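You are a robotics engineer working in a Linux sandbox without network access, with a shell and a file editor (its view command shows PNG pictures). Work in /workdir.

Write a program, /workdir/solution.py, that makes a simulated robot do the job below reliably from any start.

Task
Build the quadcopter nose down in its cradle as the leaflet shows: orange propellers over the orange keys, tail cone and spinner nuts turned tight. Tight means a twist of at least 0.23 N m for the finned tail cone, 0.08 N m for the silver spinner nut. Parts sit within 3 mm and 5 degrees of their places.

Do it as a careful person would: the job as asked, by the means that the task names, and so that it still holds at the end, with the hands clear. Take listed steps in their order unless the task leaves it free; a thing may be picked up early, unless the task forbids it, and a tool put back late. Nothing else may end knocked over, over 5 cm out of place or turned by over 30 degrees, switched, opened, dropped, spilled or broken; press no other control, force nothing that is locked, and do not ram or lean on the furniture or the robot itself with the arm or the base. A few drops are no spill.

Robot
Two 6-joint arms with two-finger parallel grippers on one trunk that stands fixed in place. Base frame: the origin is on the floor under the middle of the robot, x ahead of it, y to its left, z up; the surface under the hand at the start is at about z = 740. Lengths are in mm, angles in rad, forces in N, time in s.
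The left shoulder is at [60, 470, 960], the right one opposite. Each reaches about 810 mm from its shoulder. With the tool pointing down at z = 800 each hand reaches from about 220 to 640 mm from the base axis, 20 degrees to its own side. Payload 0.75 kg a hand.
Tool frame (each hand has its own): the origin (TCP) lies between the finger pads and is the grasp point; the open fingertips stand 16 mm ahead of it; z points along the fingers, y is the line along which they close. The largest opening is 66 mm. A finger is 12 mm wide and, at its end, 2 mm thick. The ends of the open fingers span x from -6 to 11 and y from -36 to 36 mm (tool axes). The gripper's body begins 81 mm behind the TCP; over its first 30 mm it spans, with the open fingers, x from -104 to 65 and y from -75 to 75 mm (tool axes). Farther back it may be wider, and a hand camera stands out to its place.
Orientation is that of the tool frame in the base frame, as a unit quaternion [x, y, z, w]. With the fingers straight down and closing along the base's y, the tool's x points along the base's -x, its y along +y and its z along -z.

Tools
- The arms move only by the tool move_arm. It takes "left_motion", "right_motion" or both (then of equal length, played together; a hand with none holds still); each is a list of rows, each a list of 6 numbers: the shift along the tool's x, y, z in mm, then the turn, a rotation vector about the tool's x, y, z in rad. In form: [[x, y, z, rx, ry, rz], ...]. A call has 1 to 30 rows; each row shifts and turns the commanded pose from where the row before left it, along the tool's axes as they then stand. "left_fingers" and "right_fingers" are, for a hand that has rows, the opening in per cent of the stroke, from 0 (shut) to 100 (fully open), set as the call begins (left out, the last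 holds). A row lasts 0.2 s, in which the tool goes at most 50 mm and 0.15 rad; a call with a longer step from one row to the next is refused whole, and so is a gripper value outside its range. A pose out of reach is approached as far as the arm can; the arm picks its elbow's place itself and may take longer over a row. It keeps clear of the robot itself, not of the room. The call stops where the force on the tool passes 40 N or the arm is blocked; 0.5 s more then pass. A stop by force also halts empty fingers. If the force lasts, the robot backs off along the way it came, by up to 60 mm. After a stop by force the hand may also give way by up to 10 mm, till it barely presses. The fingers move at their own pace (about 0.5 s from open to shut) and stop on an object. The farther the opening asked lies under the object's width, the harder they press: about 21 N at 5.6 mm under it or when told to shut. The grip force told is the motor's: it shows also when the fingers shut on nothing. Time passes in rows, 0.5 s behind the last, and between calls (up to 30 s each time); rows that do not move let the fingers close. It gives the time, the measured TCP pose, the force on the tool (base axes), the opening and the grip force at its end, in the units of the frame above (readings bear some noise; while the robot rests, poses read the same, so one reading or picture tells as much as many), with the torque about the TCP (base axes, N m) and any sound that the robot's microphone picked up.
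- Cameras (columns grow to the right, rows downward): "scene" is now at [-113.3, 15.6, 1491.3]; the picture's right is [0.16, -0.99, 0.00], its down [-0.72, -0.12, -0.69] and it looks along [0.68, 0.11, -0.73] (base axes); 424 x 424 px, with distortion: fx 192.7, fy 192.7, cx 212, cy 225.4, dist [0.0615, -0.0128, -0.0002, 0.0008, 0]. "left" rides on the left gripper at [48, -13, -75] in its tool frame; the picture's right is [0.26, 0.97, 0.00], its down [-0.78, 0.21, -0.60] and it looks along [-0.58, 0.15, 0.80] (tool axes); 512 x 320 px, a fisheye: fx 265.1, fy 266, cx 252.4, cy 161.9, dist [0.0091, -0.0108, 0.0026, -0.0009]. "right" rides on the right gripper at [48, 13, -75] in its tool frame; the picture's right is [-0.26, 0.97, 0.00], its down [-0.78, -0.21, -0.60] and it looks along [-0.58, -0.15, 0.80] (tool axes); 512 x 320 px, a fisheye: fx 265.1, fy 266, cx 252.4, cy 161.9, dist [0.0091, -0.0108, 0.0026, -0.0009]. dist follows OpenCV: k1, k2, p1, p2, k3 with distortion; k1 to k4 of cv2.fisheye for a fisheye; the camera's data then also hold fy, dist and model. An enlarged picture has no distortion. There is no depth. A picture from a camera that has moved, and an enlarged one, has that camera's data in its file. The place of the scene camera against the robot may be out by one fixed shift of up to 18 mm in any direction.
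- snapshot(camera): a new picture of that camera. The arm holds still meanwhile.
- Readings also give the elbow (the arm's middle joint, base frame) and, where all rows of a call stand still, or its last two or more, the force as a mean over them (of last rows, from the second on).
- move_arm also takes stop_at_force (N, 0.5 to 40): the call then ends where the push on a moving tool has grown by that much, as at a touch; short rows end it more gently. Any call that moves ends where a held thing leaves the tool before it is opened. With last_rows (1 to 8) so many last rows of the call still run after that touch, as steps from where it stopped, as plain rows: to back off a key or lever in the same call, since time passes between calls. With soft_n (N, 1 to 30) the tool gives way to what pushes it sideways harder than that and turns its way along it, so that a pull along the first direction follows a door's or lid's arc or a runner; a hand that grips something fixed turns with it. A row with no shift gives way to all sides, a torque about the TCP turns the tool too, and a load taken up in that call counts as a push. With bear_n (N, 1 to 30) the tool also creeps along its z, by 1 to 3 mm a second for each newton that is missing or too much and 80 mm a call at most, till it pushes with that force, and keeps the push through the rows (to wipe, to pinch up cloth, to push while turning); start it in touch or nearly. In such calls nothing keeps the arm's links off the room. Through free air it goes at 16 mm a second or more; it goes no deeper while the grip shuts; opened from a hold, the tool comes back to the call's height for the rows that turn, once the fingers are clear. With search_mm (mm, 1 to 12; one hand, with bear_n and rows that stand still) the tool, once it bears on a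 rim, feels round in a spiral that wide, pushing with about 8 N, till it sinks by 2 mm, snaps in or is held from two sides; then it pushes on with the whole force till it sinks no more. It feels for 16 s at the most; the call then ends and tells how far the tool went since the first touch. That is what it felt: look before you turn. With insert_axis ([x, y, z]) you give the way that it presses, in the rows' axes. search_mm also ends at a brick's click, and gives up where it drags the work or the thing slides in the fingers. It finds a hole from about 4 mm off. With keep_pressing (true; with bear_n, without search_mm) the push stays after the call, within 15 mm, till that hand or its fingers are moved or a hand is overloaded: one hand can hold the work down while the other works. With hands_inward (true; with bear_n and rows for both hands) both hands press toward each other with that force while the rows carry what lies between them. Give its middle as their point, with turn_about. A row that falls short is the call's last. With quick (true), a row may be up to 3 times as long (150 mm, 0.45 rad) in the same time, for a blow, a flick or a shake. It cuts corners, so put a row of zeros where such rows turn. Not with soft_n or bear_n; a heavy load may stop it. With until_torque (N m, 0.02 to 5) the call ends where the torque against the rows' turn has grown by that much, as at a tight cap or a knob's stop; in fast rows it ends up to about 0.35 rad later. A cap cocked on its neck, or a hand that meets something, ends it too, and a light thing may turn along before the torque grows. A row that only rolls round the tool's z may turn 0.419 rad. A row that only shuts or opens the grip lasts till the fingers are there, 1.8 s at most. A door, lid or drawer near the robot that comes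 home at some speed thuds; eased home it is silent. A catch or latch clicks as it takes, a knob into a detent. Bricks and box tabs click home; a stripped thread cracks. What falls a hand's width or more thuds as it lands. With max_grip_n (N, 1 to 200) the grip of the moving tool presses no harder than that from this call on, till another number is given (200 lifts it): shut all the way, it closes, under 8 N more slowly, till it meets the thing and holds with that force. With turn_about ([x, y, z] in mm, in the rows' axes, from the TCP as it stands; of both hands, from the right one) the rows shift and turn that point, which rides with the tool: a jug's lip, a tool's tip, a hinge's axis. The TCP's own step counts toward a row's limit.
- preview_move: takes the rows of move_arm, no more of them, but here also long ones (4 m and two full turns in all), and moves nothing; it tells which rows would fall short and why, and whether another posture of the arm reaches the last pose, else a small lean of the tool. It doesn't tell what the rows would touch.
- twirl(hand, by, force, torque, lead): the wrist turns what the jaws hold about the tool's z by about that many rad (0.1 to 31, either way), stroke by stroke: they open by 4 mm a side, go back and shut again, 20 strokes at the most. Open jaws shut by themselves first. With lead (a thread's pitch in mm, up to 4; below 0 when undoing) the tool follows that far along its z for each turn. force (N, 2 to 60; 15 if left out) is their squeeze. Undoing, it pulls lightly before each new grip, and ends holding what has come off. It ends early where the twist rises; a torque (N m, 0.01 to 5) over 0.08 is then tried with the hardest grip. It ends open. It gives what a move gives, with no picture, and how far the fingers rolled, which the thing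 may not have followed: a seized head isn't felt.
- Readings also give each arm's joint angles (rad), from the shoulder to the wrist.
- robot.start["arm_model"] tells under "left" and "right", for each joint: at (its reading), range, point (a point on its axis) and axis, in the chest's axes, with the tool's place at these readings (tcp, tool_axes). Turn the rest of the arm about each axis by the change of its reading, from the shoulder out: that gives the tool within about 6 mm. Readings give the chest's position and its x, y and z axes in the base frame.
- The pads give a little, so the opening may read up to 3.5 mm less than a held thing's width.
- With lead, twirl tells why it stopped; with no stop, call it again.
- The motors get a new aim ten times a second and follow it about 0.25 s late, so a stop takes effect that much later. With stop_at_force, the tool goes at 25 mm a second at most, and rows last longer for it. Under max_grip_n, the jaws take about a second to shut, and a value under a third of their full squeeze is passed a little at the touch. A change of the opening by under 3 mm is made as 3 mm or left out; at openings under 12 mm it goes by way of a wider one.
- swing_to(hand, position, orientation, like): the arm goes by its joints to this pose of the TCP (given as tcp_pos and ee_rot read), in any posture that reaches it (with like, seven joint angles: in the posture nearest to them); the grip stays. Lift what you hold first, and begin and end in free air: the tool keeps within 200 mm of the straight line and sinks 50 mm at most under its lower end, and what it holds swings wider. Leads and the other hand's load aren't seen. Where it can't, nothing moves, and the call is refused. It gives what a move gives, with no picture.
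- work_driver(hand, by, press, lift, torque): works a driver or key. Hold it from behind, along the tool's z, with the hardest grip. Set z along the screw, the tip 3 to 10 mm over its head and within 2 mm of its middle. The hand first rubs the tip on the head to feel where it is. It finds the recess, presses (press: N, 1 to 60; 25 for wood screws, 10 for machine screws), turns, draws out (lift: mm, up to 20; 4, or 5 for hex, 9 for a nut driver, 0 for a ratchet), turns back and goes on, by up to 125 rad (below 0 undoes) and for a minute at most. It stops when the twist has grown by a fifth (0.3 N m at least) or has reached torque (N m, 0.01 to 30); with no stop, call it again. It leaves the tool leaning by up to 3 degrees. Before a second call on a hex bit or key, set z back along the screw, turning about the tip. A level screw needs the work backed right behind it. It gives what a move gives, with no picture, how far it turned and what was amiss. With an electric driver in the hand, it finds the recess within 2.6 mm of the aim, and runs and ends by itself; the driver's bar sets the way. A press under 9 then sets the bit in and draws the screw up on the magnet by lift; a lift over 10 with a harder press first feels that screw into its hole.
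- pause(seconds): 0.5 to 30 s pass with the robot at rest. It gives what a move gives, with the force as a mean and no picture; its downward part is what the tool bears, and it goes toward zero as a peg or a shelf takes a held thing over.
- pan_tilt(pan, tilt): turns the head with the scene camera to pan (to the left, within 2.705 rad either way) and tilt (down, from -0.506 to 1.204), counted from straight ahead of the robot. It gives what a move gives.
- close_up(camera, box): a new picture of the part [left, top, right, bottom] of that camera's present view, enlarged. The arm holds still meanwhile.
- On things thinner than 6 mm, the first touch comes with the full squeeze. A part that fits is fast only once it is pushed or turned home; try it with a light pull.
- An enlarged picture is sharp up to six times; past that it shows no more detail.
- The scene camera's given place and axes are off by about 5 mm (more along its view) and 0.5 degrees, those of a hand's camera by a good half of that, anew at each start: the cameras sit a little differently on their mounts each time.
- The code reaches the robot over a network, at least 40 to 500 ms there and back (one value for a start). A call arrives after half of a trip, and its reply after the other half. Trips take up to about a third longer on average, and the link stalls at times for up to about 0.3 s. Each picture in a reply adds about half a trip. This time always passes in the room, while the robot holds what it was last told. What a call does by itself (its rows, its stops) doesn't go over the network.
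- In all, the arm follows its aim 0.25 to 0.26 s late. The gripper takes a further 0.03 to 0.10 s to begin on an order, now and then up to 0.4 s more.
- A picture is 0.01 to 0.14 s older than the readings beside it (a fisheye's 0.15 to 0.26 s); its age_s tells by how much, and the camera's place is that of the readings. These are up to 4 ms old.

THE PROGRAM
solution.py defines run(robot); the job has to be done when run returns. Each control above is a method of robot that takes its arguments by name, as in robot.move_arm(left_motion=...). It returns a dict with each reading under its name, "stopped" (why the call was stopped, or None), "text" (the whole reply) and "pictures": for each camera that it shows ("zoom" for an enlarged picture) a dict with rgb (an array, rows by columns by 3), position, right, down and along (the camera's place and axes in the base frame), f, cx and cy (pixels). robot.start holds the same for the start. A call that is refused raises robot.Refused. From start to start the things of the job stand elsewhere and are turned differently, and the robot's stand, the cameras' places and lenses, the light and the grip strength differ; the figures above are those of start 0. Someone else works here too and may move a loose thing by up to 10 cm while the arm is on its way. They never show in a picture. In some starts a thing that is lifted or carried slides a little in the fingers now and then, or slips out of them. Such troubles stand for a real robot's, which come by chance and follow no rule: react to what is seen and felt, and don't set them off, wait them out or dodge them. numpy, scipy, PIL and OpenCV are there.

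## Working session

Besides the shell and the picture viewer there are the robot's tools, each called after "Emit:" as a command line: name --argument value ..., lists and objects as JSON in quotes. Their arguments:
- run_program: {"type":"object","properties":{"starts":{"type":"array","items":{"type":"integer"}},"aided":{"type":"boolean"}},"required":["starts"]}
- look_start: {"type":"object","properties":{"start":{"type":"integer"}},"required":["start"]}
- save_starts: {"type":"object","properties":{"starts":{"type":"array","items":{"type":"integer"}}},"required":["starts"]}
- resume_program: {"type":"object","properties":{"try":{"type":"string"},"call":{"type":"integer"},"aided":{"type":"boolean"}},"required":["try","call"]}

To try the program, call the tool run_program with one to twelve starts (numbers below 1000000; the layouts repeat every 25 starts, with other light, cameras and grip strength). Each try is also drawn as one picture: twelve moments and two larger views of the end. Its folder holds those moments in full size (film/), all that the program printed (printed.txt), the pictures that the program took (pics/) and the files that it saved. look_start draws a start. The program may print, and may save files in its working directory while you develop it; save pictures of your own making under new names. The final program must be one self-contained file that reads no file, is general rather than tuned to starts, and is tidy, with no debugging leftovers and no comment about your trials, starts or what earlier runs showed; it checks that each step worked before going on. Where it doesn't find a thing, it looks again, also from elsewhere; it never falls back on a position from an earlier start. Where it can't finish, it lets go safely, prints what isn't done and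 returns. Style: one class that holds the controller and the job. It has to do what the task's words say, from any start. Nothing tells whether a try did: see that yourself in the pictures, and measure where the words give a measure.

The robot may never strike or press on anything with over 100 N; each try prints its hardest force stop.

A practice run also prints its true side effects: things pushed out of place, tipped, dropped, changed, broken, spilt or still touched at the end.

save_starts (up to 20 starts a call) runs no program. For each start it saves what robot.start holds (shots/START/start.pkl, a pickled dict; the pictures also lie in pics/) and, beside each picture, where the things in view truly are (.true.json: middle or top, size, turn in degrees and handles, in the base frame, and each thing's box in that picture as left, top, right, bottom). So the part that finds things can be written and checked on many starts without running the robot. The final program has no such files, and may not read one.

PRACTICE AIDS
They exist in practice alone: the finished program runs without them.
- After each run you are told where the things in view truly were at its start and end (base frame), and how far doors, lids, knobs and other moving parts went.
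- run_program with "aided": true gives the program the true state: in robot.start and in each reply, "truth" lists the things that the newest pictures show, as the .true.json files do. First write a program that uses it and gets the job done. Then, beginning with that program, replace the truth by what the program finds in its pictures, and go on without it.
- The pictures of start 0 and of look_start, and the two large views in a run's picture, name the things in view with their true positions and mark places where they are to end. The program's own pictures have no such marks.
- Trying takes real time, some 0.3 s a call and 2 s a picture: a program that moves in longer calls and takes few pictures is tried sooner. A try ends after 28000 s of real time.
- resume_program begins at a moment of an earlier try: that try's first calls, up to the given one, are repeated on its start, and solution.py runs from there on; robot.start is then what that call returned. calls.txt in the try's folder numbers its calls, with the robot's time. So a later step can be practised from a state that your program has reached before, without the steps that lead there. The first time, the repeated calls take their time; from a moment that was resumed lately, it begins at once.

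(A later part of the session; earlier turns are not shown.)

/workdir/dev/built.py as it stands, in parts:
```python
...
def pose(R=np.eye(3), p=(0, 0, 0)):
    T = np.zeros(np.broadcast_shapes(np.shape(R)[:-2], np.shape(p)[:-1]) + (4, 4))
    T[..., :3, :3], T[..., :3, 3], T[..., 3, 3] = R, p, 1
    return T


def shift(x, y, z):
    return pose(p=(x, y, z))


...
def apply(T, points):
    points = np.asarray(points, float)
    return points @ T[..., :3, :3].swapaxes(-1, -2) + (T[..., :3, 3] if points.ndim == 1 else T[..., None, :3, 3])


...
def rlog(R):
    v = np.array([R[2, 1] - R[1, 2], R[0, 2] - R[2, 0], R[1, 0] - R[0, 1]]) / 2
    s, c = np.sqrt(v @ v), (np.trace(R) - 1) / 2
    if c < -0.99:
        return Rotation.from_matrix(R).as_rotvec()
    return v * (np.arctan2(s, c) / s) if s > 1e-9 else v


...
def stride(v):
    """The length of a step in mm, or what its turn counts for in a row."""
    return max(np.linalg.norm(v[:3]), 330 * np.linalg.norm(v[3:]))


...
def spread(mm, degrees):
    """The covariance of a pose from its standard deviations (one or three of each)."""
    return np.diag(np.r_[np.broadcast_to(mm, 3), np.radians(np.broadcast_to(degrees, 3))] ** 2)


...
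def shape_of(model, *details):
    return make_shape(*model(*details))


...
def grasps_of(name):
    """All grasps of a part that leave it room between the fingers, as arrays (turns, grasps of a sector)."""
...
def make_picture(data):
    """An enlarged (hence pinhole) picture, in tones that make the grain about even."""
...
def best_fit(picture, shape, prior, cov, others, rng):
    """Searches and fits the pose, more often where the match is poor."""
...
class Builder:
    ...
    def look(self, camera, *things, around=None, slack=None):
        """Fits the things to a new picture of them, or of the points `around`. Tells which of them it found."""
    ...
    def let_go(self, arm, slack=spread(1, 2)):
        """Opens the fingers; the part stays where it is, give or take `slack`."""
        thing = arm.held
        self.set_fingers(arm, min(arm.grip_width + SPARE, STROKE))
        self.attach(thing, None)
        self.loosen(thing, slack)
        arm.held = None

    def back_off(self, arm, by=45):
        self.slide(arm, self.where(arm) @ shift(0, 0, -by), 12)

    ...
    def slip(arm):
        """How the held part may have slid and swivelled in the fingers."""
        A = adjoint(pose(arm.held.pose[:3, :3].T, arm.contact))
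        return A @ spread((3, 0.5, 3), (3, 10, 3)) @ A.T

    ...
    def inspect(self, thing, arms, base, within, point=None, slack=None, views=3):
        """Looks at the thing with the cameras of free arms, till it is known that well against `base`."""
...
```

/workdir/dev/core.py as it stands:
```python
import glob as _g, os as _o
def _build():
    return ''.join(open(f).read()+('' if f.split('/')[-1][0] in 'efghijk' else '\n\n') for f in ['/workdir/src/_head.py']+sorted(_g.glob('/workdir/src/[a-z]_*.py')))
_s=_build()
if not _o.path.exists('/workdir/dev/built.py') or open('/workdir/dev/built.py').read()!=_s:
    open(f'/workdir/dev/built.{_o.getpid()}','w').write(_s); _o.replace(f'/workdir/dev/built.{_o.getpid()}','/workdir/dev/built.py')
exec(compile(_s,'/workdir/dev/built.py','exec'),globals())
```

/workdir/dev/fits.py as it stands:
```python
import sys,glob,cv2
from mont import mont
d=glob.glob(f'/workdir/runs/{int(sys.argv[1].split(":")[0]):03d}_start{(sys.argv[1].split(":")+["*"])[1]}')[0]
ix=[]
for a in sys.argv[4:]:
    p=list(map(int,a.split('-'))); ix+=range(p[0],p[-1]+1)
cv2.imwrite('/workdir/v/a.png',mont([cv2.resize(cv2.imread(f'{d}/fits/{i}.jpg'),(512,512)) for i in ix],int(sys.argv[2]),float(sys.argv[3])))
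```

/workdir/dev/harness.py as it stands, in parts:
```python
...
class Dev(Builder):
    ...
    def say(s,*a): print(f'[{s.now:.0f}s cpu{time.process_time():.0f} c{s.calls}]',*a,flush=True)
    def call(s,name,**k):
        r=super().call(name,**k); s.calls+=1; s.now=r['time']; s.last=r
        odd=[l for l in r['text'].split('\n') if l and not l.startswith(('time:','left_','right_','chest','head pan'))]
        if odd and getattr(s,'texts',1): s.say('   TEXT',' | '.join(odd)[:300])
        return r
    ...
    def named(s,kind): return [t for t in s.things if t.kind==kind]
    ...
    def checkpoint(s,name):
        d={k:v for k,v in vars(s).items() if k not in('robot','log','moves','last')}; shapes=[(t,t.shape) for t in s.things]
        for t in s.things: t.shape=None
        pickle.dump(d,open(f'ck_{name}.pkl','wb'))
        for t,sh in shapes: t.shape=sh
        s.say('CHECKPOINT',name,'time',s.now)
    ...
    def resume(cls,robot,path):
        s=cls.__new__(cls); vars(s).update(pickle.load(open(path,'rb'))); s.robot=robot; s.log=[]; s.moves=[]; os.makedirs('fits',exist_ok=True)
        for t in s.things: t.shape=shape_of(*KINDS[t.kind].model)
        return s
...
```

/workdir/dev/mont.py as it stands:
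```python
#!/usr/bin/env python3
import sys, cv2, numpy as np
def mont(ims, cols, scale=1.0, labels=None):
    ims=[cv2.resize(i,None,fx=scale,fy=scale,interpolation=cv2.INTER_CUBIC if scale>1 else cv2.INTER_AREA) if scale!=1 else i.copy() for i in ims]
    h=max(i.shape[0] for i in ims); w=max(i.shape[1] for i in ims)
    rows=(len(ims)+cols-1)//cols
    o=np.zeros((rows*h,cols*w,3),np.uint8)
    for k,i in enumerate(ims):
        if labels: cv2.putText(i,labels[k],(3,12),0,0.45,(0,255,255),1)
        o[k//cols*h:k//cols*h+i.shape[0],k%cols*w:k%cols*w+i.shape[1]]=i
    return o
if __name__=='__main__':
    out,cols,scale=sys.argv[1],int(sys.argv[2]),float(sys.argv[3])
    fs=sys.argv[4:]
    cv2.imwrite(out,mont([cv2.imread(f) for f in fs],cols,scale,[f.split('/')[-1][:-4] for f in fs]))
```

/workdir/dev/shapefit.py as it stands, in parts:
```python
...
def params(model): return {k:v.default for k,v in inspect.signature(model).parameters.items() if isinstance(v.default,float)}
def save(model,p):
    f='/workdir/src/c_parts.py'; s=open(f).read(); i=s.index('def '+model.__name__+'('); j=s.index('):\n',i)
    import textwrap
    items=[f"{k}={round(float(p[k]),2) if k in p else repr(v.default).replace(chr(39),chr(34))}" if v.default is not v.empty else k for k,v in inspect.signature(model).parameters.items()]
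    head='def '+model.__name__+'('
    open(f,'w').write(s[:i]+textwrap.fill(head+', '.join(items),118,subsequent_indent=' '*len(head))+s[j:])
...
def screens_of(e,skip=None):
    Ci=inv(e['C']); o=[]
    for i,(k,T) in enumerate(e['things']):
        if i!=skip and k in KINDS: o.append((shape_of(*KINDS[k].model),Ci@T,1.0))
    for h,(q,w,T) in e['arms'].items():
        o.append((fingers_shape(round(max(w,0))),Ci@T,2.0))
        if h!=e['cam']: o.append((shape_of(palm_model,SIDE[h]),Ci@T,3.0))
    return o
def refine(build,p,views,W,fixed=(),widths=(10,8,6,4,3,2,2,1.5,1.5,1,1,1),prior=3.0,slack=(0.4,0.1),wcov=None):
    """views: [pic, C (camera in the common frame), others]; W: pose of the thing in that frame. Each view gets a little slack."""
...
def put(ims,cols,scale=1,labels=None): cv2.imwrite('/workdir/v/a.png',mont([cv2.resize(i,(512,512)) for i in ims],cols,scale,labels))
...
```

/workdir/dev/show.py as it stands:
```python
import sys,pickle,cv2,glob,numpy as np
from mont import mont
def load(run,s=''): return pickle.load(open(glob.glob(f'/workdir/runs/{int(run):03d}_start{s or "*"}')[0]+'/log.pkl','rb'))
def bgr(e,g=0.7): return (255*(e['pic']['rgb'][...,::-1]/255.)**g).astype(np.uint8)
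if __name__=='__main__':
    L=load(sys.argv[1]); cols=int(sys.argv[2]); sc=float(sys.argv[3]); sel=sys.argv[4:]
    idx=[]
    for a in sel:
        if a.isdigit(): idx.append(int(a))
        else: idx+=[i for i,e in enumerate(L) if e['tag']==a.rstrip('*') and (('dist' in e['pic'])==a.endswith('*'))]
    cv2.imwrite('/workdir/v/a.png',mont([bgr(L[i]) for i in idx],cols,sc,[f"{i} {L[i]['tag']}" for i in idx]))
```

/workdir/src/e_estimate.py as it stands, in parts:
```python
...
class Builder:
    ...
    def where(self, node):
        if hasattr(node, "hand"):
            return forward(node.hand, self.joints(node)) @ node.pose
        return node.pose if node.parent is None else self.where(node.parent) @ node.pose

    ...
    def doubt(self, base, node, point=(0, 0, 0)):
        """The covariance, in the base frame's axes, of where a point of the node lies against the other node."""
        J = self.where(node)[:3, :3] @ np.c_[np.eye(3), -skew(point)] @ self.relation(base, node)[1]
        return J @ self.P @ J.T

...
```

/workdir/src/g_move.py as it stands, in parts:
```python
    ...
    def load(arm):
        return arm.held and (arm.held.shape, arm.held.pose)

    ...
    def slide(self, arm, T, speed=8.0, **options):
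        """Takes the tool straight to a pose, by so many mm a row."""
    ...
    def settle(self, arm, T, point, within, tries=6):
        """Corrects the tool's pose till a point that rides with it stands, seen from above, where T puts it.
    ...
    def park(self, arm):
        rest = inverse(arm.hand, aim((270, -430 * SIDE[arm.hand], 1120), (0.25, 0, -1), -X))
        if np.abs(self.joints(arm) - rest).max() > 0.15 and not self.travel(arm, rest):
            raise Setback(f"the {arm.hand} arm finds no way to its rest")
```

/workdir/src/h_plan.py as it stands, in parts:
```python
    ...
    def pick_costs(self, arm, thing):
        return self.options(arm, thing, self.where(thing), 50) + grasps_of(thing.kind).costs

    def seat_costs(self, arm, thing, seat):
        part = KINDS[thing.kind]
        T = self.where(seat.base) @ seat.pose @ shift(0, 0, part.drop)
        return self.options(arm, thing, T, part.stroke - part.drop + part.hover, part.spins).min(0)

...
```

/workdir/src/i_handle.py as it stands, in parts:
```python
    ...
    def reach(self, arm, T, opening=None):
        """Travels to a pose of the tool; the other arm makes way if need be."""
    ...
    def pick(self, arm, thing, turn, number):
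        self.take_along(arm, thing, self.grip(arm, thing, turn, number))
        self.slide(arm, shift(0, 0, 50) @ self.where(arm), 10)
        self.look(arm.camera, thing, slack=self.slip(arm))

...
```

View /workdir/runs/015_start0/film.png

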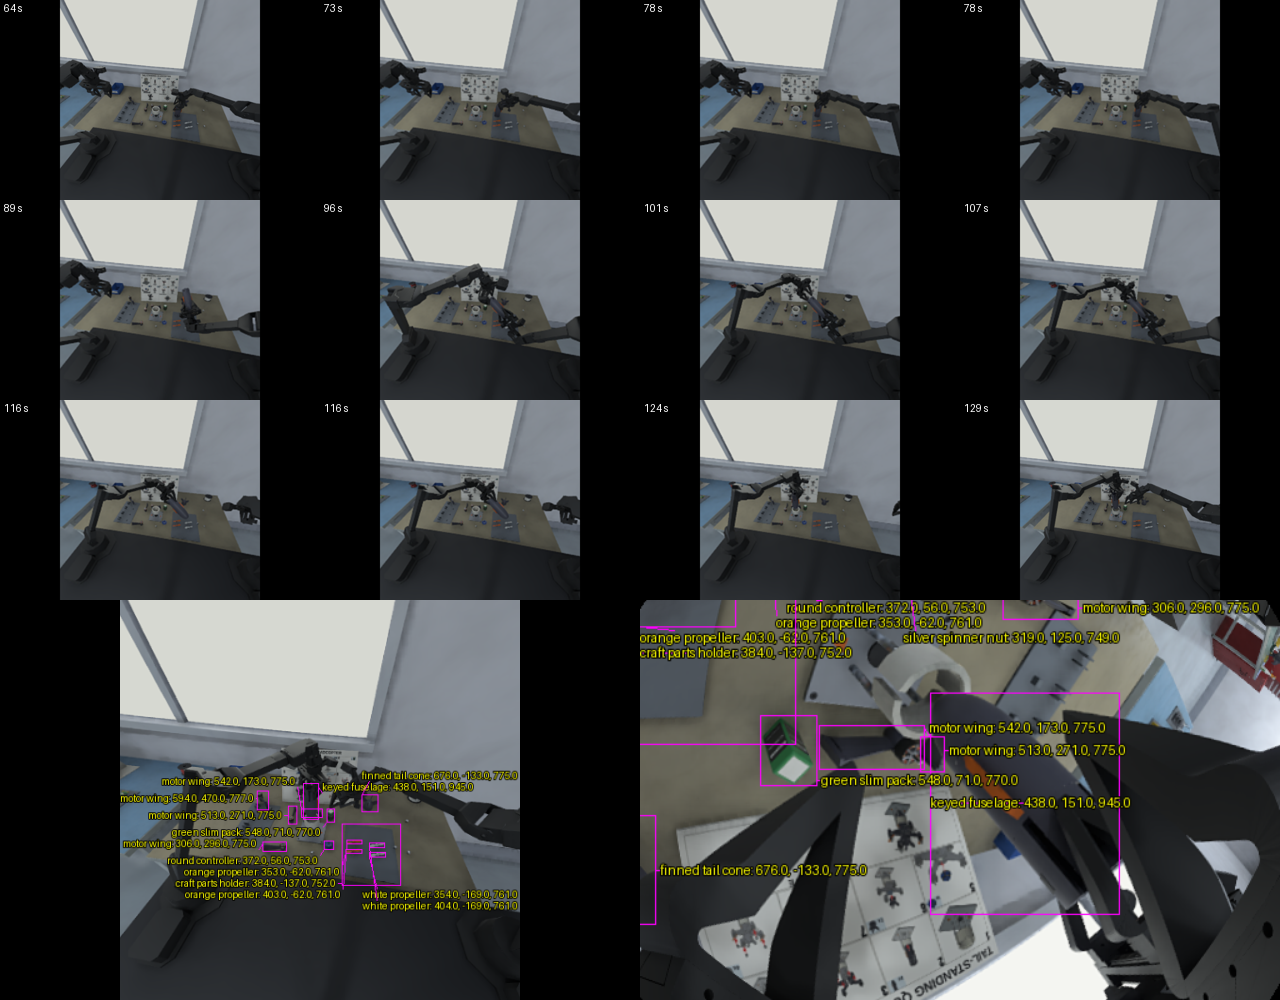

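```bash
cd /workdir/dev; sed -i "s/'chest','head pan'))\]/'chest','head pan','left joints allow','right joints allow'))]/" harness.py; python fits.py 15 4 0.8 17-26 21-22; grep -v "joints allow" ../runs/015_start0/printed.txt | head; tail -3 ../runs/015_start0/calls.txt
```

```text
[73s cpu1 c35]   fit 14 right fuselage q0.82 n400 d1.1/-0.6 r0.8
[73s cpu1 c35] f0 [-0.1, -1.3, 0.1]
[76s cpu1 c37]   fit 15 right fuselage q0.77 n400 d1.5/-0.3 r0.2
[77s cpu2 c39]   fit 16 right fuselage q0.77 n400 d0.4/-0.0 r0.1
[80s cpu2 c41] grip fuselage width 56 55.1 [-1.17  0.72 -0.16 -0.02 -0.27 -0.01]
[82s cpu2 c43]   fit 17 right fuselage q0.76 n385 d0.8/-0.0 r0.1
[82s cpu2 c43] f1 [-0.3, 1.4, -4.1]
[82s cpu2 c43] namespace(cost=np.float64(0.8241845049945553), posture=array([ 1.26,  0.36,  2.24, -2.56,  1.46, -1.77]), turn=np.int64(1), number=np.int64(365))
[96s cpu2 c47]   fit 18 left fuselage q0.85 n400 d1.6/-0.4 r0.4
[101s cpu3 c49]   fit 19 left fuselage q0.72 n400 d1.5/-0.8 r0.4
62 124.3 s close_up
63 128.4 s move_arm
64 128.5 s close_up
```

View /workdir/v/a.png

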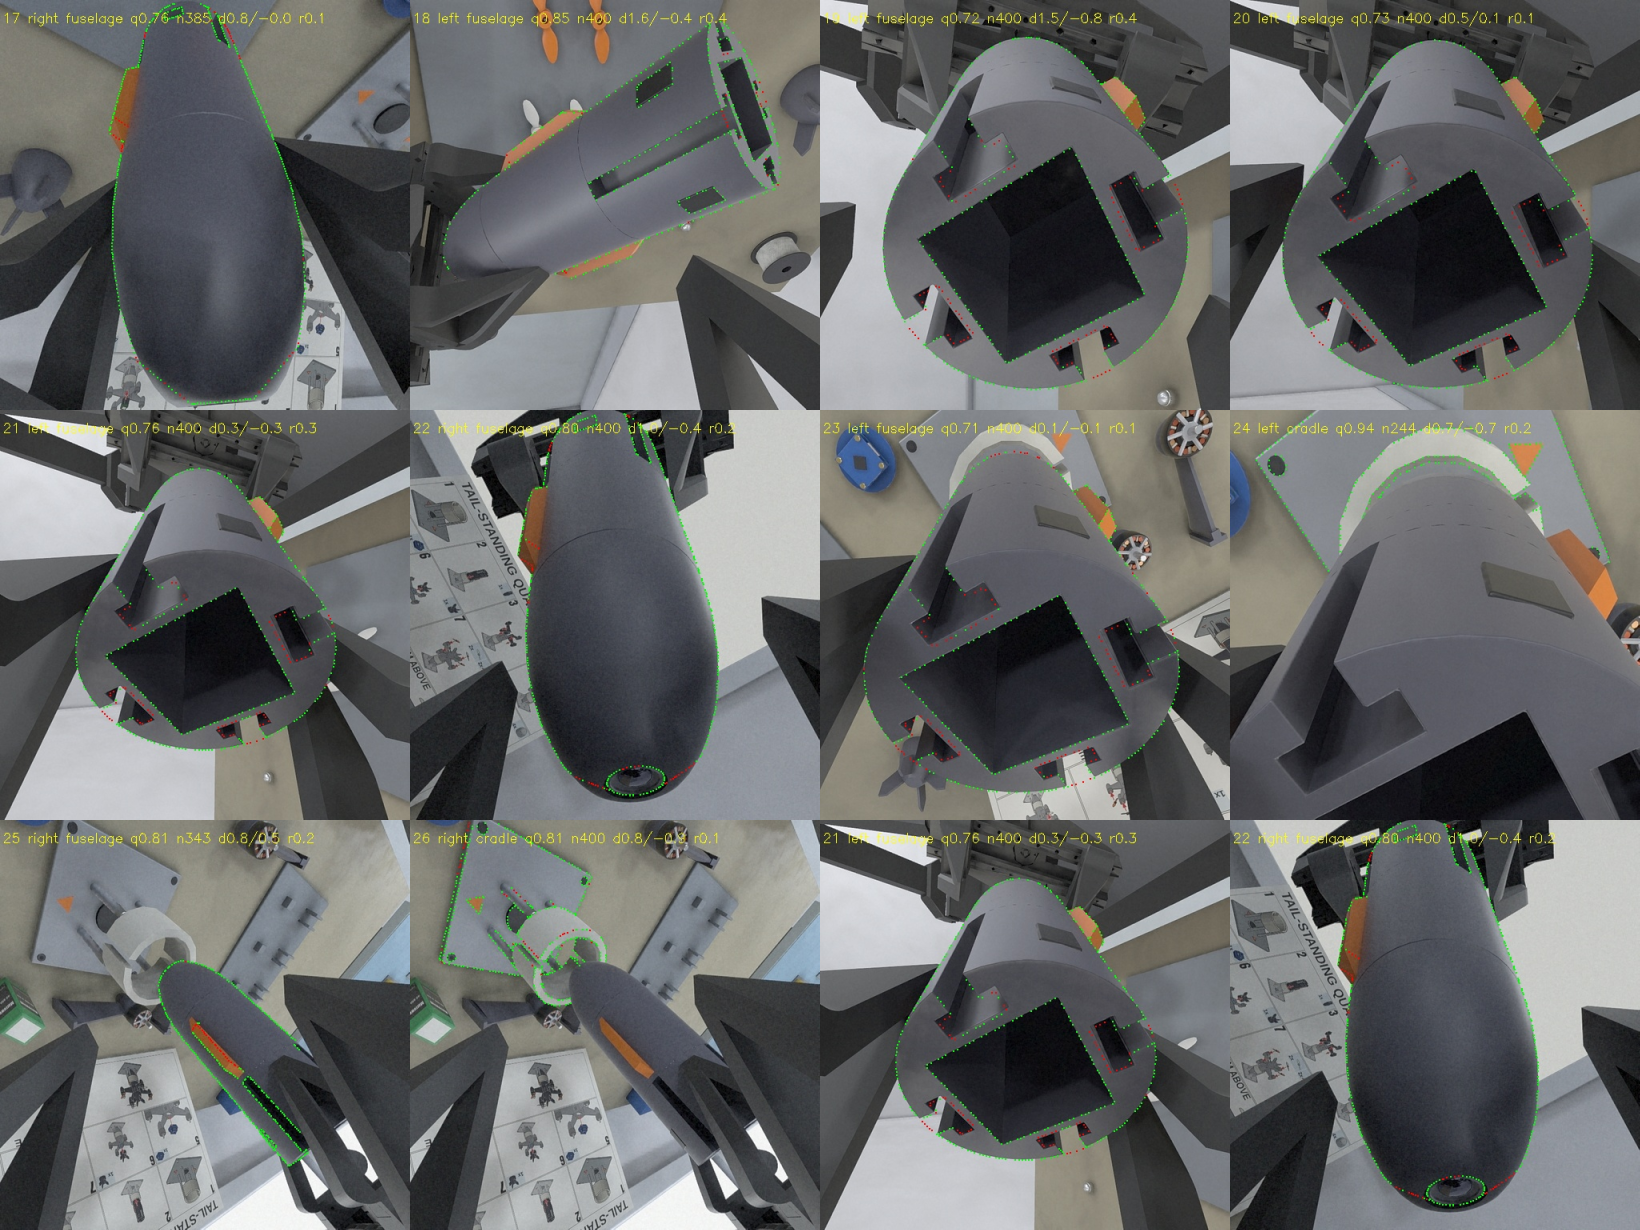

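```bash
cd /workdir/dev; export OPENBLAS_NUM_THREADS=1; cat > t11.py <<'E'
from shapefit import *
L=load(15); V=[]; sh=shape_of(fuselage_model)
for e in L:
    p=make_picture(e['pic']); o=screens_of(e,0); f=best_fit(p,sh,inv(e['C'])@e['things'][0][1],spread(2,1),o,rng)
    if f and f.quality>.6: V.append((p,inv(f.pose),o))
P=params(fuselage_model); P.update(head=6.8,head_in=17.6,head_out=22.3)
W,ims=refine(fuselage_model,P,V,np.eye(4),widths=(4,3,2,2,1.5,1,1,1),slack=(1,0.3),wcov=spread(.2,.05),fixed=('r0',))
save(fuselage_model,P); put(ims,4,0.8)
E
python t11.py; cd ..; cat > solution.py <<'E'
import sys; sys.path.insert(0,'/workdir/dev')
from harness import *
@guarded
def run(robot,box):
    b=Dev.resume(robot,'/workdir/runs/015_start0/ck_hover.pkl'); box.append(b); L,R=b.arms
    cr=b.named('cradle')[0]; fu=b.named('fuselage')[0]
    S=min(KINDS['fuselage'].turns,key=lambda S:stride(gap(b.where(cr)@S,b.where(fu))))
    def goal(h): return b.where(cr)@shift(0,0,183.4+h)@S@inv(fu.pose)
    def tell(tag): b.say(tag,gap(b.where(cr)@shift(0,0,183.4)@S,b.where(fu)@shift(0,0,0))*[1,1,1,57,57,57],'lead',apply(inv(b.where(cr))@b.where(fu),(0,0,-101)),b.last['left_ft_force'],L.opening)
    b.slide(L,goal(75)); tell('75')
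    b.say(b.settle(L,goal(75),apply(fu.pose,(0,0,-140)),0.6)); tell('settled')
    for h in (50,34,26,18,10,3,-2):
        b.slide(L,goal(h),4,free=False); tell(h)
        if h in(34,3): b.look(R.camera,fu,cr,slack=b.slip(L)); tell('seen')
    b.let_go(L); b.back_off(L); b.look(L.camera,fu,cr); b.look(R.camera,fu,cr); tell('end')
    b.inspect(fu,[L],cr,0.1,views=2); tell('end')
    b.park(L); b.park(R); b.checkpoint('fuselage')
E
```

```text
r1=28.08 r2=27.65 r3=25.93 r4=22.37 r5=17.33 r6=6.40 key=33.13 key_thick=3.07 key_top=-50.16 key_high=-62.02 key_low=-99.14 key_foot=-101.76? slot=3.37 slot_foot=-49.92 bay=15.53 head=6.84 head_in=18.25 head_out=22.91 window=4.62 window_top=-11.57 window_foot=-24.42 lens=6.51
Q [0.81 0.74 0.77 0.74 0.88 0.89 0.9  0.9  0.79 0.84 0.87 0.79] W [ 0.    0.   -0.01] [0. 0. 1.] maxD [0.06 0.13 0.19 0.18 0.07 0.12]
```

Emit:
resume_program --try "015_start0" --call 64 --aided true

```text
start 0: the program ran to its end; ended at 160 s after 21 calls; force stops 0; side effects: none; picture: runs/016_start0/film.png
truly, at the start (base frame, mm): keyed fuselage middle [483.0, -61.0, 832.0], turned -90.0 degrees; green slim pack middle [548.0, 71.0, 770.0], turned 57.0 degrees; round controller middle [372.0, 56.0, 753.0], turned -172.0 degrees; motor wing middle [306.0, 296.0, 775.0], turned -82.0 degrees; orange propeller middle [353.0, -62.0, 761.0], turned -70.0 degrees; motor wing middle [594.0, 470.0, 777.0], turned 45.0 degrees; white propeller middle [354.0, -169.0, 761.0], turned -70.0 degrees; motor wing middle [513.0, 271.0, 775.0], turned -178.0 degrees; orange propeller middle [403.0, -62.0, 761.0], turned -70.0 degrees; motor wing middle [542.0, 173.0, 775.0], turned 101.0 degrees; white propeller middle [404.0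, -169.0, 761.0], turned -70.0 degrees; finned tail cone middle [676.0, -133.0, 775.0], turned -110.0 degrees; silver spinner nut middle [599.0, -335.0, 749.0], turned -121.0 degrees; silver spinner nut middle [319.0, 125.0, 749.0], turned -112.0 degrees; silver spinner nut middle [400.0, -314.0, 749.0], turned 31.0 degrees; silver spinner nut middle [413.0, -254.0, 755.0], turned -63.0 degrees
truly, at the end (base frame, mm): keyed fuselage middle [440.0, 150.0, 838.0], turned 90.0 degrees; green slim pack middle [548.0, 71.0, 770.0], turned 57.0 degrees; round controller middle [372.0, 56.0, 753.0], turned -172.0 degrees; motor wing middle [306.0, 296.0, 775.0], turned -82.0 degrees; orange propeller middle [353.0, -62.0, 761.0], turned -70.0 degrees; motor wing middle [594.0, 470.0, 777.0], turned 45.0 degrees; white propeller middle [354.0, -169.0, 761.0], turned -70.0 degrees; motor wing middle [513.0, 271.0, 775.0], turned -178.0 degrees; orange propeller middle [403.0, -62.0, 761.0], turned -70.0 degrees; motor wing middle [542.0, 173.0, 775.0], turned 101.0 degrees; white propeller middle [404.0, -169.0, 761.0], turned -70.0 degrees; finned tail cone middle [676.0, -133.0, 775.0], turned -110.0 degrees; silver spinner nut middle [599.0, -335.0, 749.0], turned -121.0 degrees; silver spinner nut middle [319.0, 125.0, 749.0], turned -112.0 degrees; silver spinner nut middle [400.0, -314.0, 749.0], turned 31.0 degrees; silver spinner nut middle [413.0, -254.0, 755.0], turned -63.0 degrees
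[130s cpu0 c65] 75 [ 0.26  0.9  71.61  0.22 -0.22  0.07] lead [  0.65   1.3  154.01] [1.0, -1.0, -0.1] 55.4
[131s cpu0 c66] True
[131s cpu0 c66] settled [-0.24 -0.41 75.02  0.05 -0.03  0.08] lead [ -0.17  -0.31 157.42] [-0.8, 1.2, -3.2] 55.4
[133s cpu0 c67] 50 [-1.25 -1.09 49.94  0.06 -0.03  0.09] lead [ -1.19  -0.98 132.34] [0.4, 1.2, 0.0] 55.4
[135s cpu0 c68] 34 [-0.53 -0.89 33.27 -0.31  0.25  0.02] lead [ -0.97  -1.44 115.67] [1.1, -0.6, 0.1] 55.4
[135s cpu1 c69]   fit 27 right fuselage q0.80 n245 d1.7/-0.6 r1.5
[135s cpu1 c69]   fit 28 right cradle q0.80 n400 d0.3/-1.3 r0.2
[135s cpu1 c69] seen [-1.45 -1.2  33.03  0.9  -0.58  0.02] lead [ -0.42   0.39 115.45] [1.1, -0.6, 0.1] 55.4
[136s cpu1 c70] 26 [-0.56 -0.09 26.5  -0.07  0.07  0.01] lead [ -0.69  -0.21 108.9 ] [2.0, -2.7, 0.0] 55.4
[137s cpu1 c71] 18 [-1.11 -0.29 17.09  0.15 -0.01 -0.06] lead [-1.09 -0.03 99.49] [-1.1, -0.2, -0.2] 55.4
[138s cpu1 c72] 10 [-1.05 -0.45 10.49  0.09  0.14 -0.09] lead [-1.29 -0.29 92.89] [-0.3, -0.6, 0.4] 55.4
[139s cpu1 c73] 3 [-0.81 -0.16  2.31 -0.05  0.09  0.03] lead [-0.97 -0.25 84.71] [-0.7, -0.1, -0.1] 55.4
[139s cpu1 c74]   fit 29 right fuselage q0.82 n213 d0.6/0.0 r0.7
[139s cpu1 c74]   fit 30 right cradle q0.79 n384 d0.2/-0.8 r0.1
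[139s cpu1 c74] seen [-1.16 -0.2   2.35  0.12 -0.38  0.01] lead [-0.48  0.   84.75] [-0.7, -0.1, -0.1] 55.4
[141s cpu1 c75] -2 [-0.46 -0.43  1.75 -0.03  0.15 -0.15] lead [-0.73 -0.48 84.15] [3.2, -3.0, 1.2] 55.4
[144s cpu1 c78]   fit 31 left fuselage q0.92 n400 d0.6/-0.7 r0.8
[144s cpu1 c78]   fit 32 left cradle q0.94 n243 d0.3/-0.8 r0.2
[144s cpu1 c79]   fit 33 right fuselage q0.86 n400 d0.5/-0.2 r0.2
[144s cpu1 c79]   fit 34 right cradle q0.79 n389 d0.3/-0.4 r0.1
[144s cpu1 c79] end [-0.99 -0.16  1.37  0.31 -0.51 -0.03] lead [-0.07  0.38 83.78] [0.6, -0.5, -1.9] 66.0
[147s cpu2 c81]   fit 35 left fuselage q0.93 n400 d0.3/0.7 r0.0
[147s cpu2 c81]   fit 36 left cradle q0.87 n351 d0.5/-0.0 r0.2
[151s cpu2 c83]   fit 37 left fuselage q0.92 n400 d0.3/0.7 r0.1
[151s cpu2 c83]   fit 38 left cradle q0.82 n389 d0.6/-0.5 r0.1
[151s cpu2 c83] end [-0.96 -0.13  1.17  0.27 -0.51 -0.03] lead [-0.06  0.36 83.58] [-6.2, 0.9, -0.7] 66.0
[160s cpu2 c85] CHECKPOINT fuselage time 159.6
```

```bash
cd /workdir
cat > solution.py <<'E'
import sys; sys.path.insert(0,'/workdir/dev')
from harness import *
@guarded
def run(robot,box):
    b=Dev.resume(robot,'/workdir/runs/016_start0/ck_fuselage.pkl'); box.append(b); L,R=b.arms; b.verbose=0
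    fu=b.named('fuselage')[0]; g=grasps_of('wing'); part=KINDS['wing']
    free=b.named('wing')
    for k,pinch in ((0,1),(2,0),(1,0),(3,1)):
        seat=SimpleNamespace(base=fu,pose=pose(rz(k*np.pi/2))@shift(105.1,0,0))
        S=b.seat_costs(L,free[0],seat)+np.where((g.widths<10)==pinch,0,5)
        w=min(free,key=lambda w:(b.pick_costs(L,w)+S).min()); free=[x for x in free if x is not w]
        b.say('WING',k,w.pose[:3,3],b.inspect(w,[L],None,0.6,slack=spread(6,12)))
        c=b.pick_costs(L,w)+S; tn=np.unravel_index(c.argmin(),c.shape); G=g.poses[tn]; b.say(c.min(),G[:3,3],G[:3,2],G[:3,1])
        b.pick(L,w,*tn)
        def goal(h): return b.where(fu)@seat.pose@shift(0,0,h)@inv(w.pose)
        def tell(tag):
            D=inv(b.where(fu)@seat.pose)@b.where(w); b.say(tag,'lead',apply(D,part.lead)-part.lead,'rot',57*rlog(D[:3,:3]),b.last['left_ft_force'],L.opening)
        b.reach(L,goal(71))
        b.look(L.camera,w,slack=b.slip(L)); b.look(L.camera,fu)
        b.inspect(w,[R],fu,0.25,point=part.lead,slack=b.slip(L)); b.say('inhand',gap(G,inv(w.pose))*[1,1,1,57,57,57],np.sqrt(np.diag(b.doubt(fu,w,part.lead))))
        b.slide(L,goal(55),4); b.settle(L,goal(55),apply(w.pose,part.lead),0.5); tell('settled')
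        b.look(R.camera,w,fu); tell('seen'); b.settle(L,goal(54),apply(w.pose,part.lead),0.5); tell('settled')
        for h in (48,42,32,20):
            b.slide(L,goal(h),3,free=False); tell(h)
        b.look(R.camera,w,fu,slack=b.slip(L)); tell('seen')
        b.let_go(L); b.look(R.camera,w,fu,slack=spread((1,1,12),2)); tell('released')
        b.back_off(L); b.look(L.camera,w,slack=spread((1,1,12),2));  tell('released'); w.fitted=True
        b.checkpoint(f'wing{k}')
E
```

```text
(no output)
```

Emit:
resume_program --try "016_start0" --call 85 --aided true

```text
start 0: the program ran to its end; ended at 365 s after 150 calls; force stops 0; side effects: none; picture: runs/017_start0/film.png
truly, at the start (base frame, mm): keyed fuselage middle [483.0, -61.0, 832.0], turned -90.0 degrees; green slim pack middle [548.0, 71.0, 770.0], turned 57.0 degrees; round controller middle [372.0, 56.0, 753.0], turned -172.0 degrees; motor wing middle [306.0, 296.0, 775.0], turned -82.0 degrees; orange propeller middle [353.0, -62.0, 761.0], turned -70.0 degrees; motor wing middle [594.0, 470.0, 777.0], turned 45.0 degrees; white propeller middle [354.0, -169.0, 761.0], turned -70.0 degrees; motor wing middle [513.0, 271.0, 775.0], turned -178.0 degrees; orange propeller middle [403.0, -62.0, 761.0], turned -70.0 degrees; motor wing middle [542.0, 173.0, 775.0], turned 101.0 degrees; white propeller middle [404.0, -169.0, 761.0], turned -70.0 degrees; finned tail cone middle [676.0, -133.0, 775.0], turned -110.0 degrees; silver spinner nut middle [599.0, -335.0, 749.0], turned -121.0 degrees; silver spinner nut middle [319.0, 125.0, 749.0], turned -112.0 degrees; silver spinner nut middle [400.0, -314.0, 749.0], turned 31.0 degrees; silver spinner nut middle [413.0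, -254.0, 755.0], turned -63.0 degrees
truly, at the end (base frame, mm): keyed fuselage middle [441.0, 150.0, 838.0], turned 90.0 degrees; green slim pack middle [548.0, 71.0, 770.0], turned 57.0 degrees; round controller middle [372.0, 56.0, 753.0], turned -172.0 degrees; motor wing middle [441.0, 80.0, 914.0], turned -90.0 degrees; orange propeller middle [353.0, -62.0, 761.0], turned -70.0 degrees; motor wing middle [511.0, 150.0, 933.0], turned 0.0 degrees; white propeller middle [354.0, -169.0, 761.0], turned -70.0 degrees; motor wing middle [441.0, 219.0, 914.0], turned 90.0 degrees; orange propeller middle [403.0, -62.0, 761.0], turned -70.0 degrees; motor wing middle [281.0, 163.0, 752.0], turned -20.0 degrees; white propeller middle [404.0, -169.0, 761.0], turned -70.0 degrees; finned tail cone middle [676.0, -133.0, 775.0], turned -110.0 degrees; silver spinner nut middle [262.0, 116.0, 747.0], turned -106.0 degrees; silver spinner nut middle [400.0, -314.0, 749.0], turned 31.0 degrees; silver spinner nut middle [413.0, -254.0, 755.0], turned -63.0 degrees; leaflet middle [750.0, 170.0, 873.0], turned -84.0 degrees
 cpu9 c169] grip wing width 28.8 28.9 [ 0.26  0.11  0.61 -0.15 -0.16  0.18]
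[289s cpu11 c180] inhand [-1.75 -0.63  1.88  2.05  1.16  5.08] [0.35 0.8  0.33]
[294s cpu11 c183] settled lead [-0.31  0.33 55.52] rot [ 0.02 -0.32 -0.08] [0.1, -0.5, -1.0] 28.9
[294s cpu11 c184] seen lead [ 0.09  0.56 55.49] rot [-0.7  -0.62 -0.65] [0.1, -0.5, -1.0] 28.9
[299s cpu11 c190] settled lead [-0.35  0.87 54.05] rot [-0.12  0.02  0.09] [1.5, -1.0, 0.1] 28.9
[300s cpu11 c191] 48 lead [ 0.35  0.13 48.54] rot [-0.12  0.02 -0.03] [1.1, -2.5, 1.7] 28.9
[301s cpu11 c192] 42 lead [ 0.31  1.2  42.57] rot [ 0.23  0.09 -0.31] [-1.1, -1.1, 3.9] 28.9
[303s cpu11 c193] 32 lead [ 0.84  0.46 32.41] rot [ 0.09 -0.13 -0.19] [-1.0, -0.9, 3.3] 28.9
[304s cpu11 c194] 20 lead [-0.14 -0.48 18.59] rot [-0.2  -0.05 -0.03] [-0.2, 0.4, 2.8] 29.2
[304s cpu11 c195] seen lead [-14.48 -23.3   46.78] rot [-11.01  15.23   5.23] [-0.2, 0.4, 2.8] 29.2
[306s cpu11 c196]    TEXT heard: thud, thud
[306s cpu12 c197] released lead [-13.45 -24.75  43.85] rot [-11.48  14.87   5.32] [-0.4, 0.7, 0.2] 41.1
[308s cpu12 c199] released lead [-13.45 -24.75  43.85] rot [-11.48  14.87   5.32] [0.5, 0.9, -1.9] 41.1
[308s cpu12 c199] CHECKPOINT wing1 time 307.9
[314s cpu12 c202] WING 3 [631.13 499.13 772.11] True
[314s cpu12 c202] 1.4287467373136447 [-34.37   0.    -4.64] [ 0.26  0.   -0.97] [0. 1. 0.]
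[321s cpu13 c209] grip wing width 9.0 8.5 [-0.3  -0.31 -0.16 -0.05 -0.15 -0.01]
[350s cpu15 c220] inhand [-0.3   0.2  -0.35  1.34 -0.    0.16] [0.21 0.21 0.2 ]
[356s cpu15 c225] settled lead [ 0.08  0.3  55.05] rot [-0.01  0.25  0.09] [-0.3, 0.0, -1.4] 8.5
[356s cpu15 c226] seen lead [ 0.06  0.29 54.94] rot [-0.07  0.2   0.1 ] [-0.3, 0.0, -1.4] 8.5
[356s cpu15 c226] settled lead [ 0.06  0.29 54.94] rot [-0.07  0.2   0.1 ] [-0.3, 0.0, -1.4] 8.5
[357s cpu15 c227] 48 lead [ 0.38 -1.48 48.68] rot [-0.1  -0.26  0.19] [1.9, -2.4, 0.9] 8.5
[358s cpu15 c228] 42 lead [ 0.67 -0.56 41.47] rot [ 0.05 -0.13 -0.05] [0.5, -0.1, 0.4] 8.5
[360s cpu15 c229] 32 lead [ 0.94 -0.7  32.88] rot [ 0.01 -0.25  0.14] [0.4, 0.2, 1.3] 8.5
[362s cpu15 c230] 20 lead [-0.27 -0.05 18.53] rot [0.21 0.12 0.24] [-1.2, 0.5, 0.1] 8.5
[362s cpu15 c231] seen lead [-0.13  0.04 18.75] rot [0.2  0.15 0.25] [-1.2, 0.5, 0.1] 8.5
[363s cpu15 c233] released lead [-1.64 -0.28 19.72] rot [-0.36  1.73 -0.28] [-0.3, 0.7, 0.8] 20.7
[365s cpu15 c235] released lead [-0.37  0.14 19.09] rot [-0.06  1.68 -0.28] [-0.1, -0.2, -1.0] 20.7
[365s cpu15 c235] CHECKPOINT wing3 time 364.6
```

```bash
cd /workdir; cut -c1-170 runs/017_start0/printed.txt | head -48; cd dev; ls ../runs/017_start0/fits | wc -l; python fits.py 17 8 0.47 39-86
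```

```text
[164s cpu1 c87] WING 0 [488.   273.23 772.65] True
[164s cpu1 c87] 1.3130633867285737 [-37.1   0.   -5. ] [-0.  0. -1.] [-0. -1.  0.]
[172s cpu2 c94] grip wing width 9.0 8.8 [-0.59 -1.52  0.44  0.14 -0.62  0.3 ]
[189s cpu3 c104] inhand [-0.43  0.66  0.79  2.48 -0.46  0.03] [0.18 0.23 0.19]
[196s cpu3 c111] settled lead [ 0.93  1.25 52.65] rot [ 0.65 -0.42 -0.11] [0.1, -0.4, -3.1] 8.8
[196s cpu3 c112] seen lead [ 0.93  1.17 52.61] rot [ 0.64 -0.36 -0.13] [0.1, -0.4, -3.1] 8.8
[199s cpu3 c115] settled lead [-0.22 -0.   53.85] rot [ 0.15 -0.04 -0.12] [3.1, -1.7, -0.7] 8.8
[200s cpu3 c116] 48 lead [ 0.68  0.73 46.58] rot [ 0.08 -0.12 -0.15] [3.8, -2.1, 0.0] 8.8
[201s cpu3 c117] 42 lead [ 0.38  1.35 42.43] rot [ 0.16 -0.04 -0.01] [1.7, -0.3, 0.9] 8.8
[202s cpu3 c118] 32 lead [ 0.04  0.92 34.11] rot [0.08 0.04 0.05] [-0.3, -1.5, 0.8] 8.8
[204s cpu3 c119] 20 lead [-0.12  0.3  21.44] rot [ 0.16 -0.04  0.08] [0.1, 0.7, 0.9] 8.8
[204s cpu3 c120] seen lead [-0.06  0.17 21.44] rot [ 0.21 -0.07  0.06] [0.1, 0.7, 0.9] 8.8
[205s cpu3 c122] released lead [-3.05  2.69  0.58] rot [ 0.17  1.66 -1.7 ] [1.1, 0.0, 1.0] 20.7
[207s cpu4 c124] released lead [-1.25  0.26  0.51] rot [ 0.3   1.53 -0.34] [0.2, -0.2, -1.9] 20.7
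[207s cpu4 c124] CHECKPOINT wing0 time 206.9
[211s cpu4 c126] WING 2 [322.58 263.34 772.65] True
[211s cpu4 c126] 1.3186448433539573 [ 0.34 -1.27 15.48] [-0.13  0.48 -0.87] [-0.97 -0.26  0.  ]
[221s cpu5 c132] grip wing width 28.8 28.6 [-0.36 -0.64  0.02  0.18 -0.05  0.01]
[232s cpu7 c138] inhand [-0.14  0.28  0.21  0.88 -0.86 -1.06] [0.29 0.31 0.34]
[241s cpu7 c145] settled lead [-0.22  0.88 56.63] rot [-0.13 -0.06  0.22] [0.3, 0.1, 0.6] 28.6
[241s cpu7 c146] seen lead [-0.29  0.86 56.58] rot [-0.14 -0.08  0.19] [0.3, 0.1, 0.6] 28.6
[246s cpu7 c152] settled lead [ 0.82  0.22 53.43] rot [ 0.38  0.08 -0.18] [3.0, -3.9, -0.3] 28.6
[247s cpu7 c153] 48 lead [-0.78 -0.05 46.1 ] rot [-0.23  0.25 -0.24] [0.4, -1.5, 1.7] 28.6
[248s cpu7 c154] 42 lead [-0.42 -1.06 39.44] rot [-0.25  0.23 -0.27] [2.7, -3.9, 0.7] 28.6
[250s cpu7 c155] 32 lead [-0.74 -0.26 31.81] rot [-0.03  0.22 -0.19] [1.1, -0.8, 0.0] 28.6
[251s cpu7 c156] 20 lead [-0.71 -0.11 20.22] rot [-0.19  0.41 -0.16] [0.5, -0.7, 1.6] 28.6
[251s cpu7 c157] seen lead [-0.77 -0.39 20.1 ] rot [-0.23  0.42 -0.19] [0.5, -0.7, 1.6] 28.6
[252s cpu8 c159] released lead [ 0.12  2.37 -3.57] rot [-0.95 -0.76 -2.29] [-0.8, 0.5, -0.2] 40.8
[254s cpu8 c161] released lead [-0.36 -0.99 -0.25] rot [0.19 0.94 0.53] [0.7, -0.3, -1.7] 40.8
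[254s cpu8 c161] CHECKPOINT wing2 time 254.3
[259s cpu8 c163] WING 1 [546.53 212.35 772.65] True
[259s cpu8 c163] 1.3083916651516005 [-1.55 -2.68 15.  ] [-0. -0. -1.] [ 0.87 -0.5   0.  ]
[266s cpu9 c169] grip wing width 28.8 28.9 [ 0.26  0.11  0.61 -0.15 -0.16  0.18]
[289s cpu11 c180] inhand [-1.75 -0.63  1.88  2.05  1.16  5.08] [0.35 0.8  0.33]
[294s cpu11 c183] settled lead [-0.31  0.33 55.52] rot [ 0.02 -0.32 -0.08] [0.1, -0.5, -1.0] 28.9
[294s cpu11 c184] seen lead [ 0.09  0.56 55.49] rot [-0.7  -0.62 -0.65] [0.1, -0.5, -1.0] 28.9
[299s cpu11 c190] settled lead [-0.35  0.87 54.05] rot [-0.12  0.02  0.09] [1.5, -1.0, 0.1] 28.9
[300s cpu11 c191] 48 lead [ 0.35  0.13 48.54] rot [-0.12  0.02 -0.03] [1.1, -2.5, 1.7] 28.9
[301s cpu11 c192] 42 lead [ 0.31  1.2  42.57] rot [ 0.23  0.09 -0.31] [-1.1, -1.1, 3.9] 28.9
[303s cpu11 c193] 32 lead [ 0.84  0.46 32.41] rot [ 0.09 -0.13 -0.19] [-1.0, -0.9, 3.3] 28.9
[304s cpu11 c194] 20 lead [-0.14 -0.48 18.59] rot [-0.2  -0.05 -0.03] [-0.2, 0.4, 2.8] 29.2
[304s cpu11 c195] seen lead [-14.48 -23.3   46.78] rot [-11.01  15.23   5.23] [-0.2, 0.4, 2.8] 29.2
[306s cpu11 c196]    TEXT heard: thud, thud
[306s cpu12 c197] released lead [-13.45 -24.75  43.85] rot [-11.48  14.87   5.32] [-0.4, 0.7, 0.2] 41.1
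[308s cpu12 c199] released lead [-13.45 -24.75  43.85] rot [-11.48  14.87   5.32] [0.5, 0.9, -1.9] 41.1
[308s cpu12 c199] CHECKPOINT wing1 time 307.9
[314s cpu12 c202] WING 3 [631.13 499.13 772.11] True
[314s cpu12 c202] 1.4287467373136447 [-34.37   0.    -4.64] [ 0.26  0.   -0.97] [0. 1. 0.]
66
```

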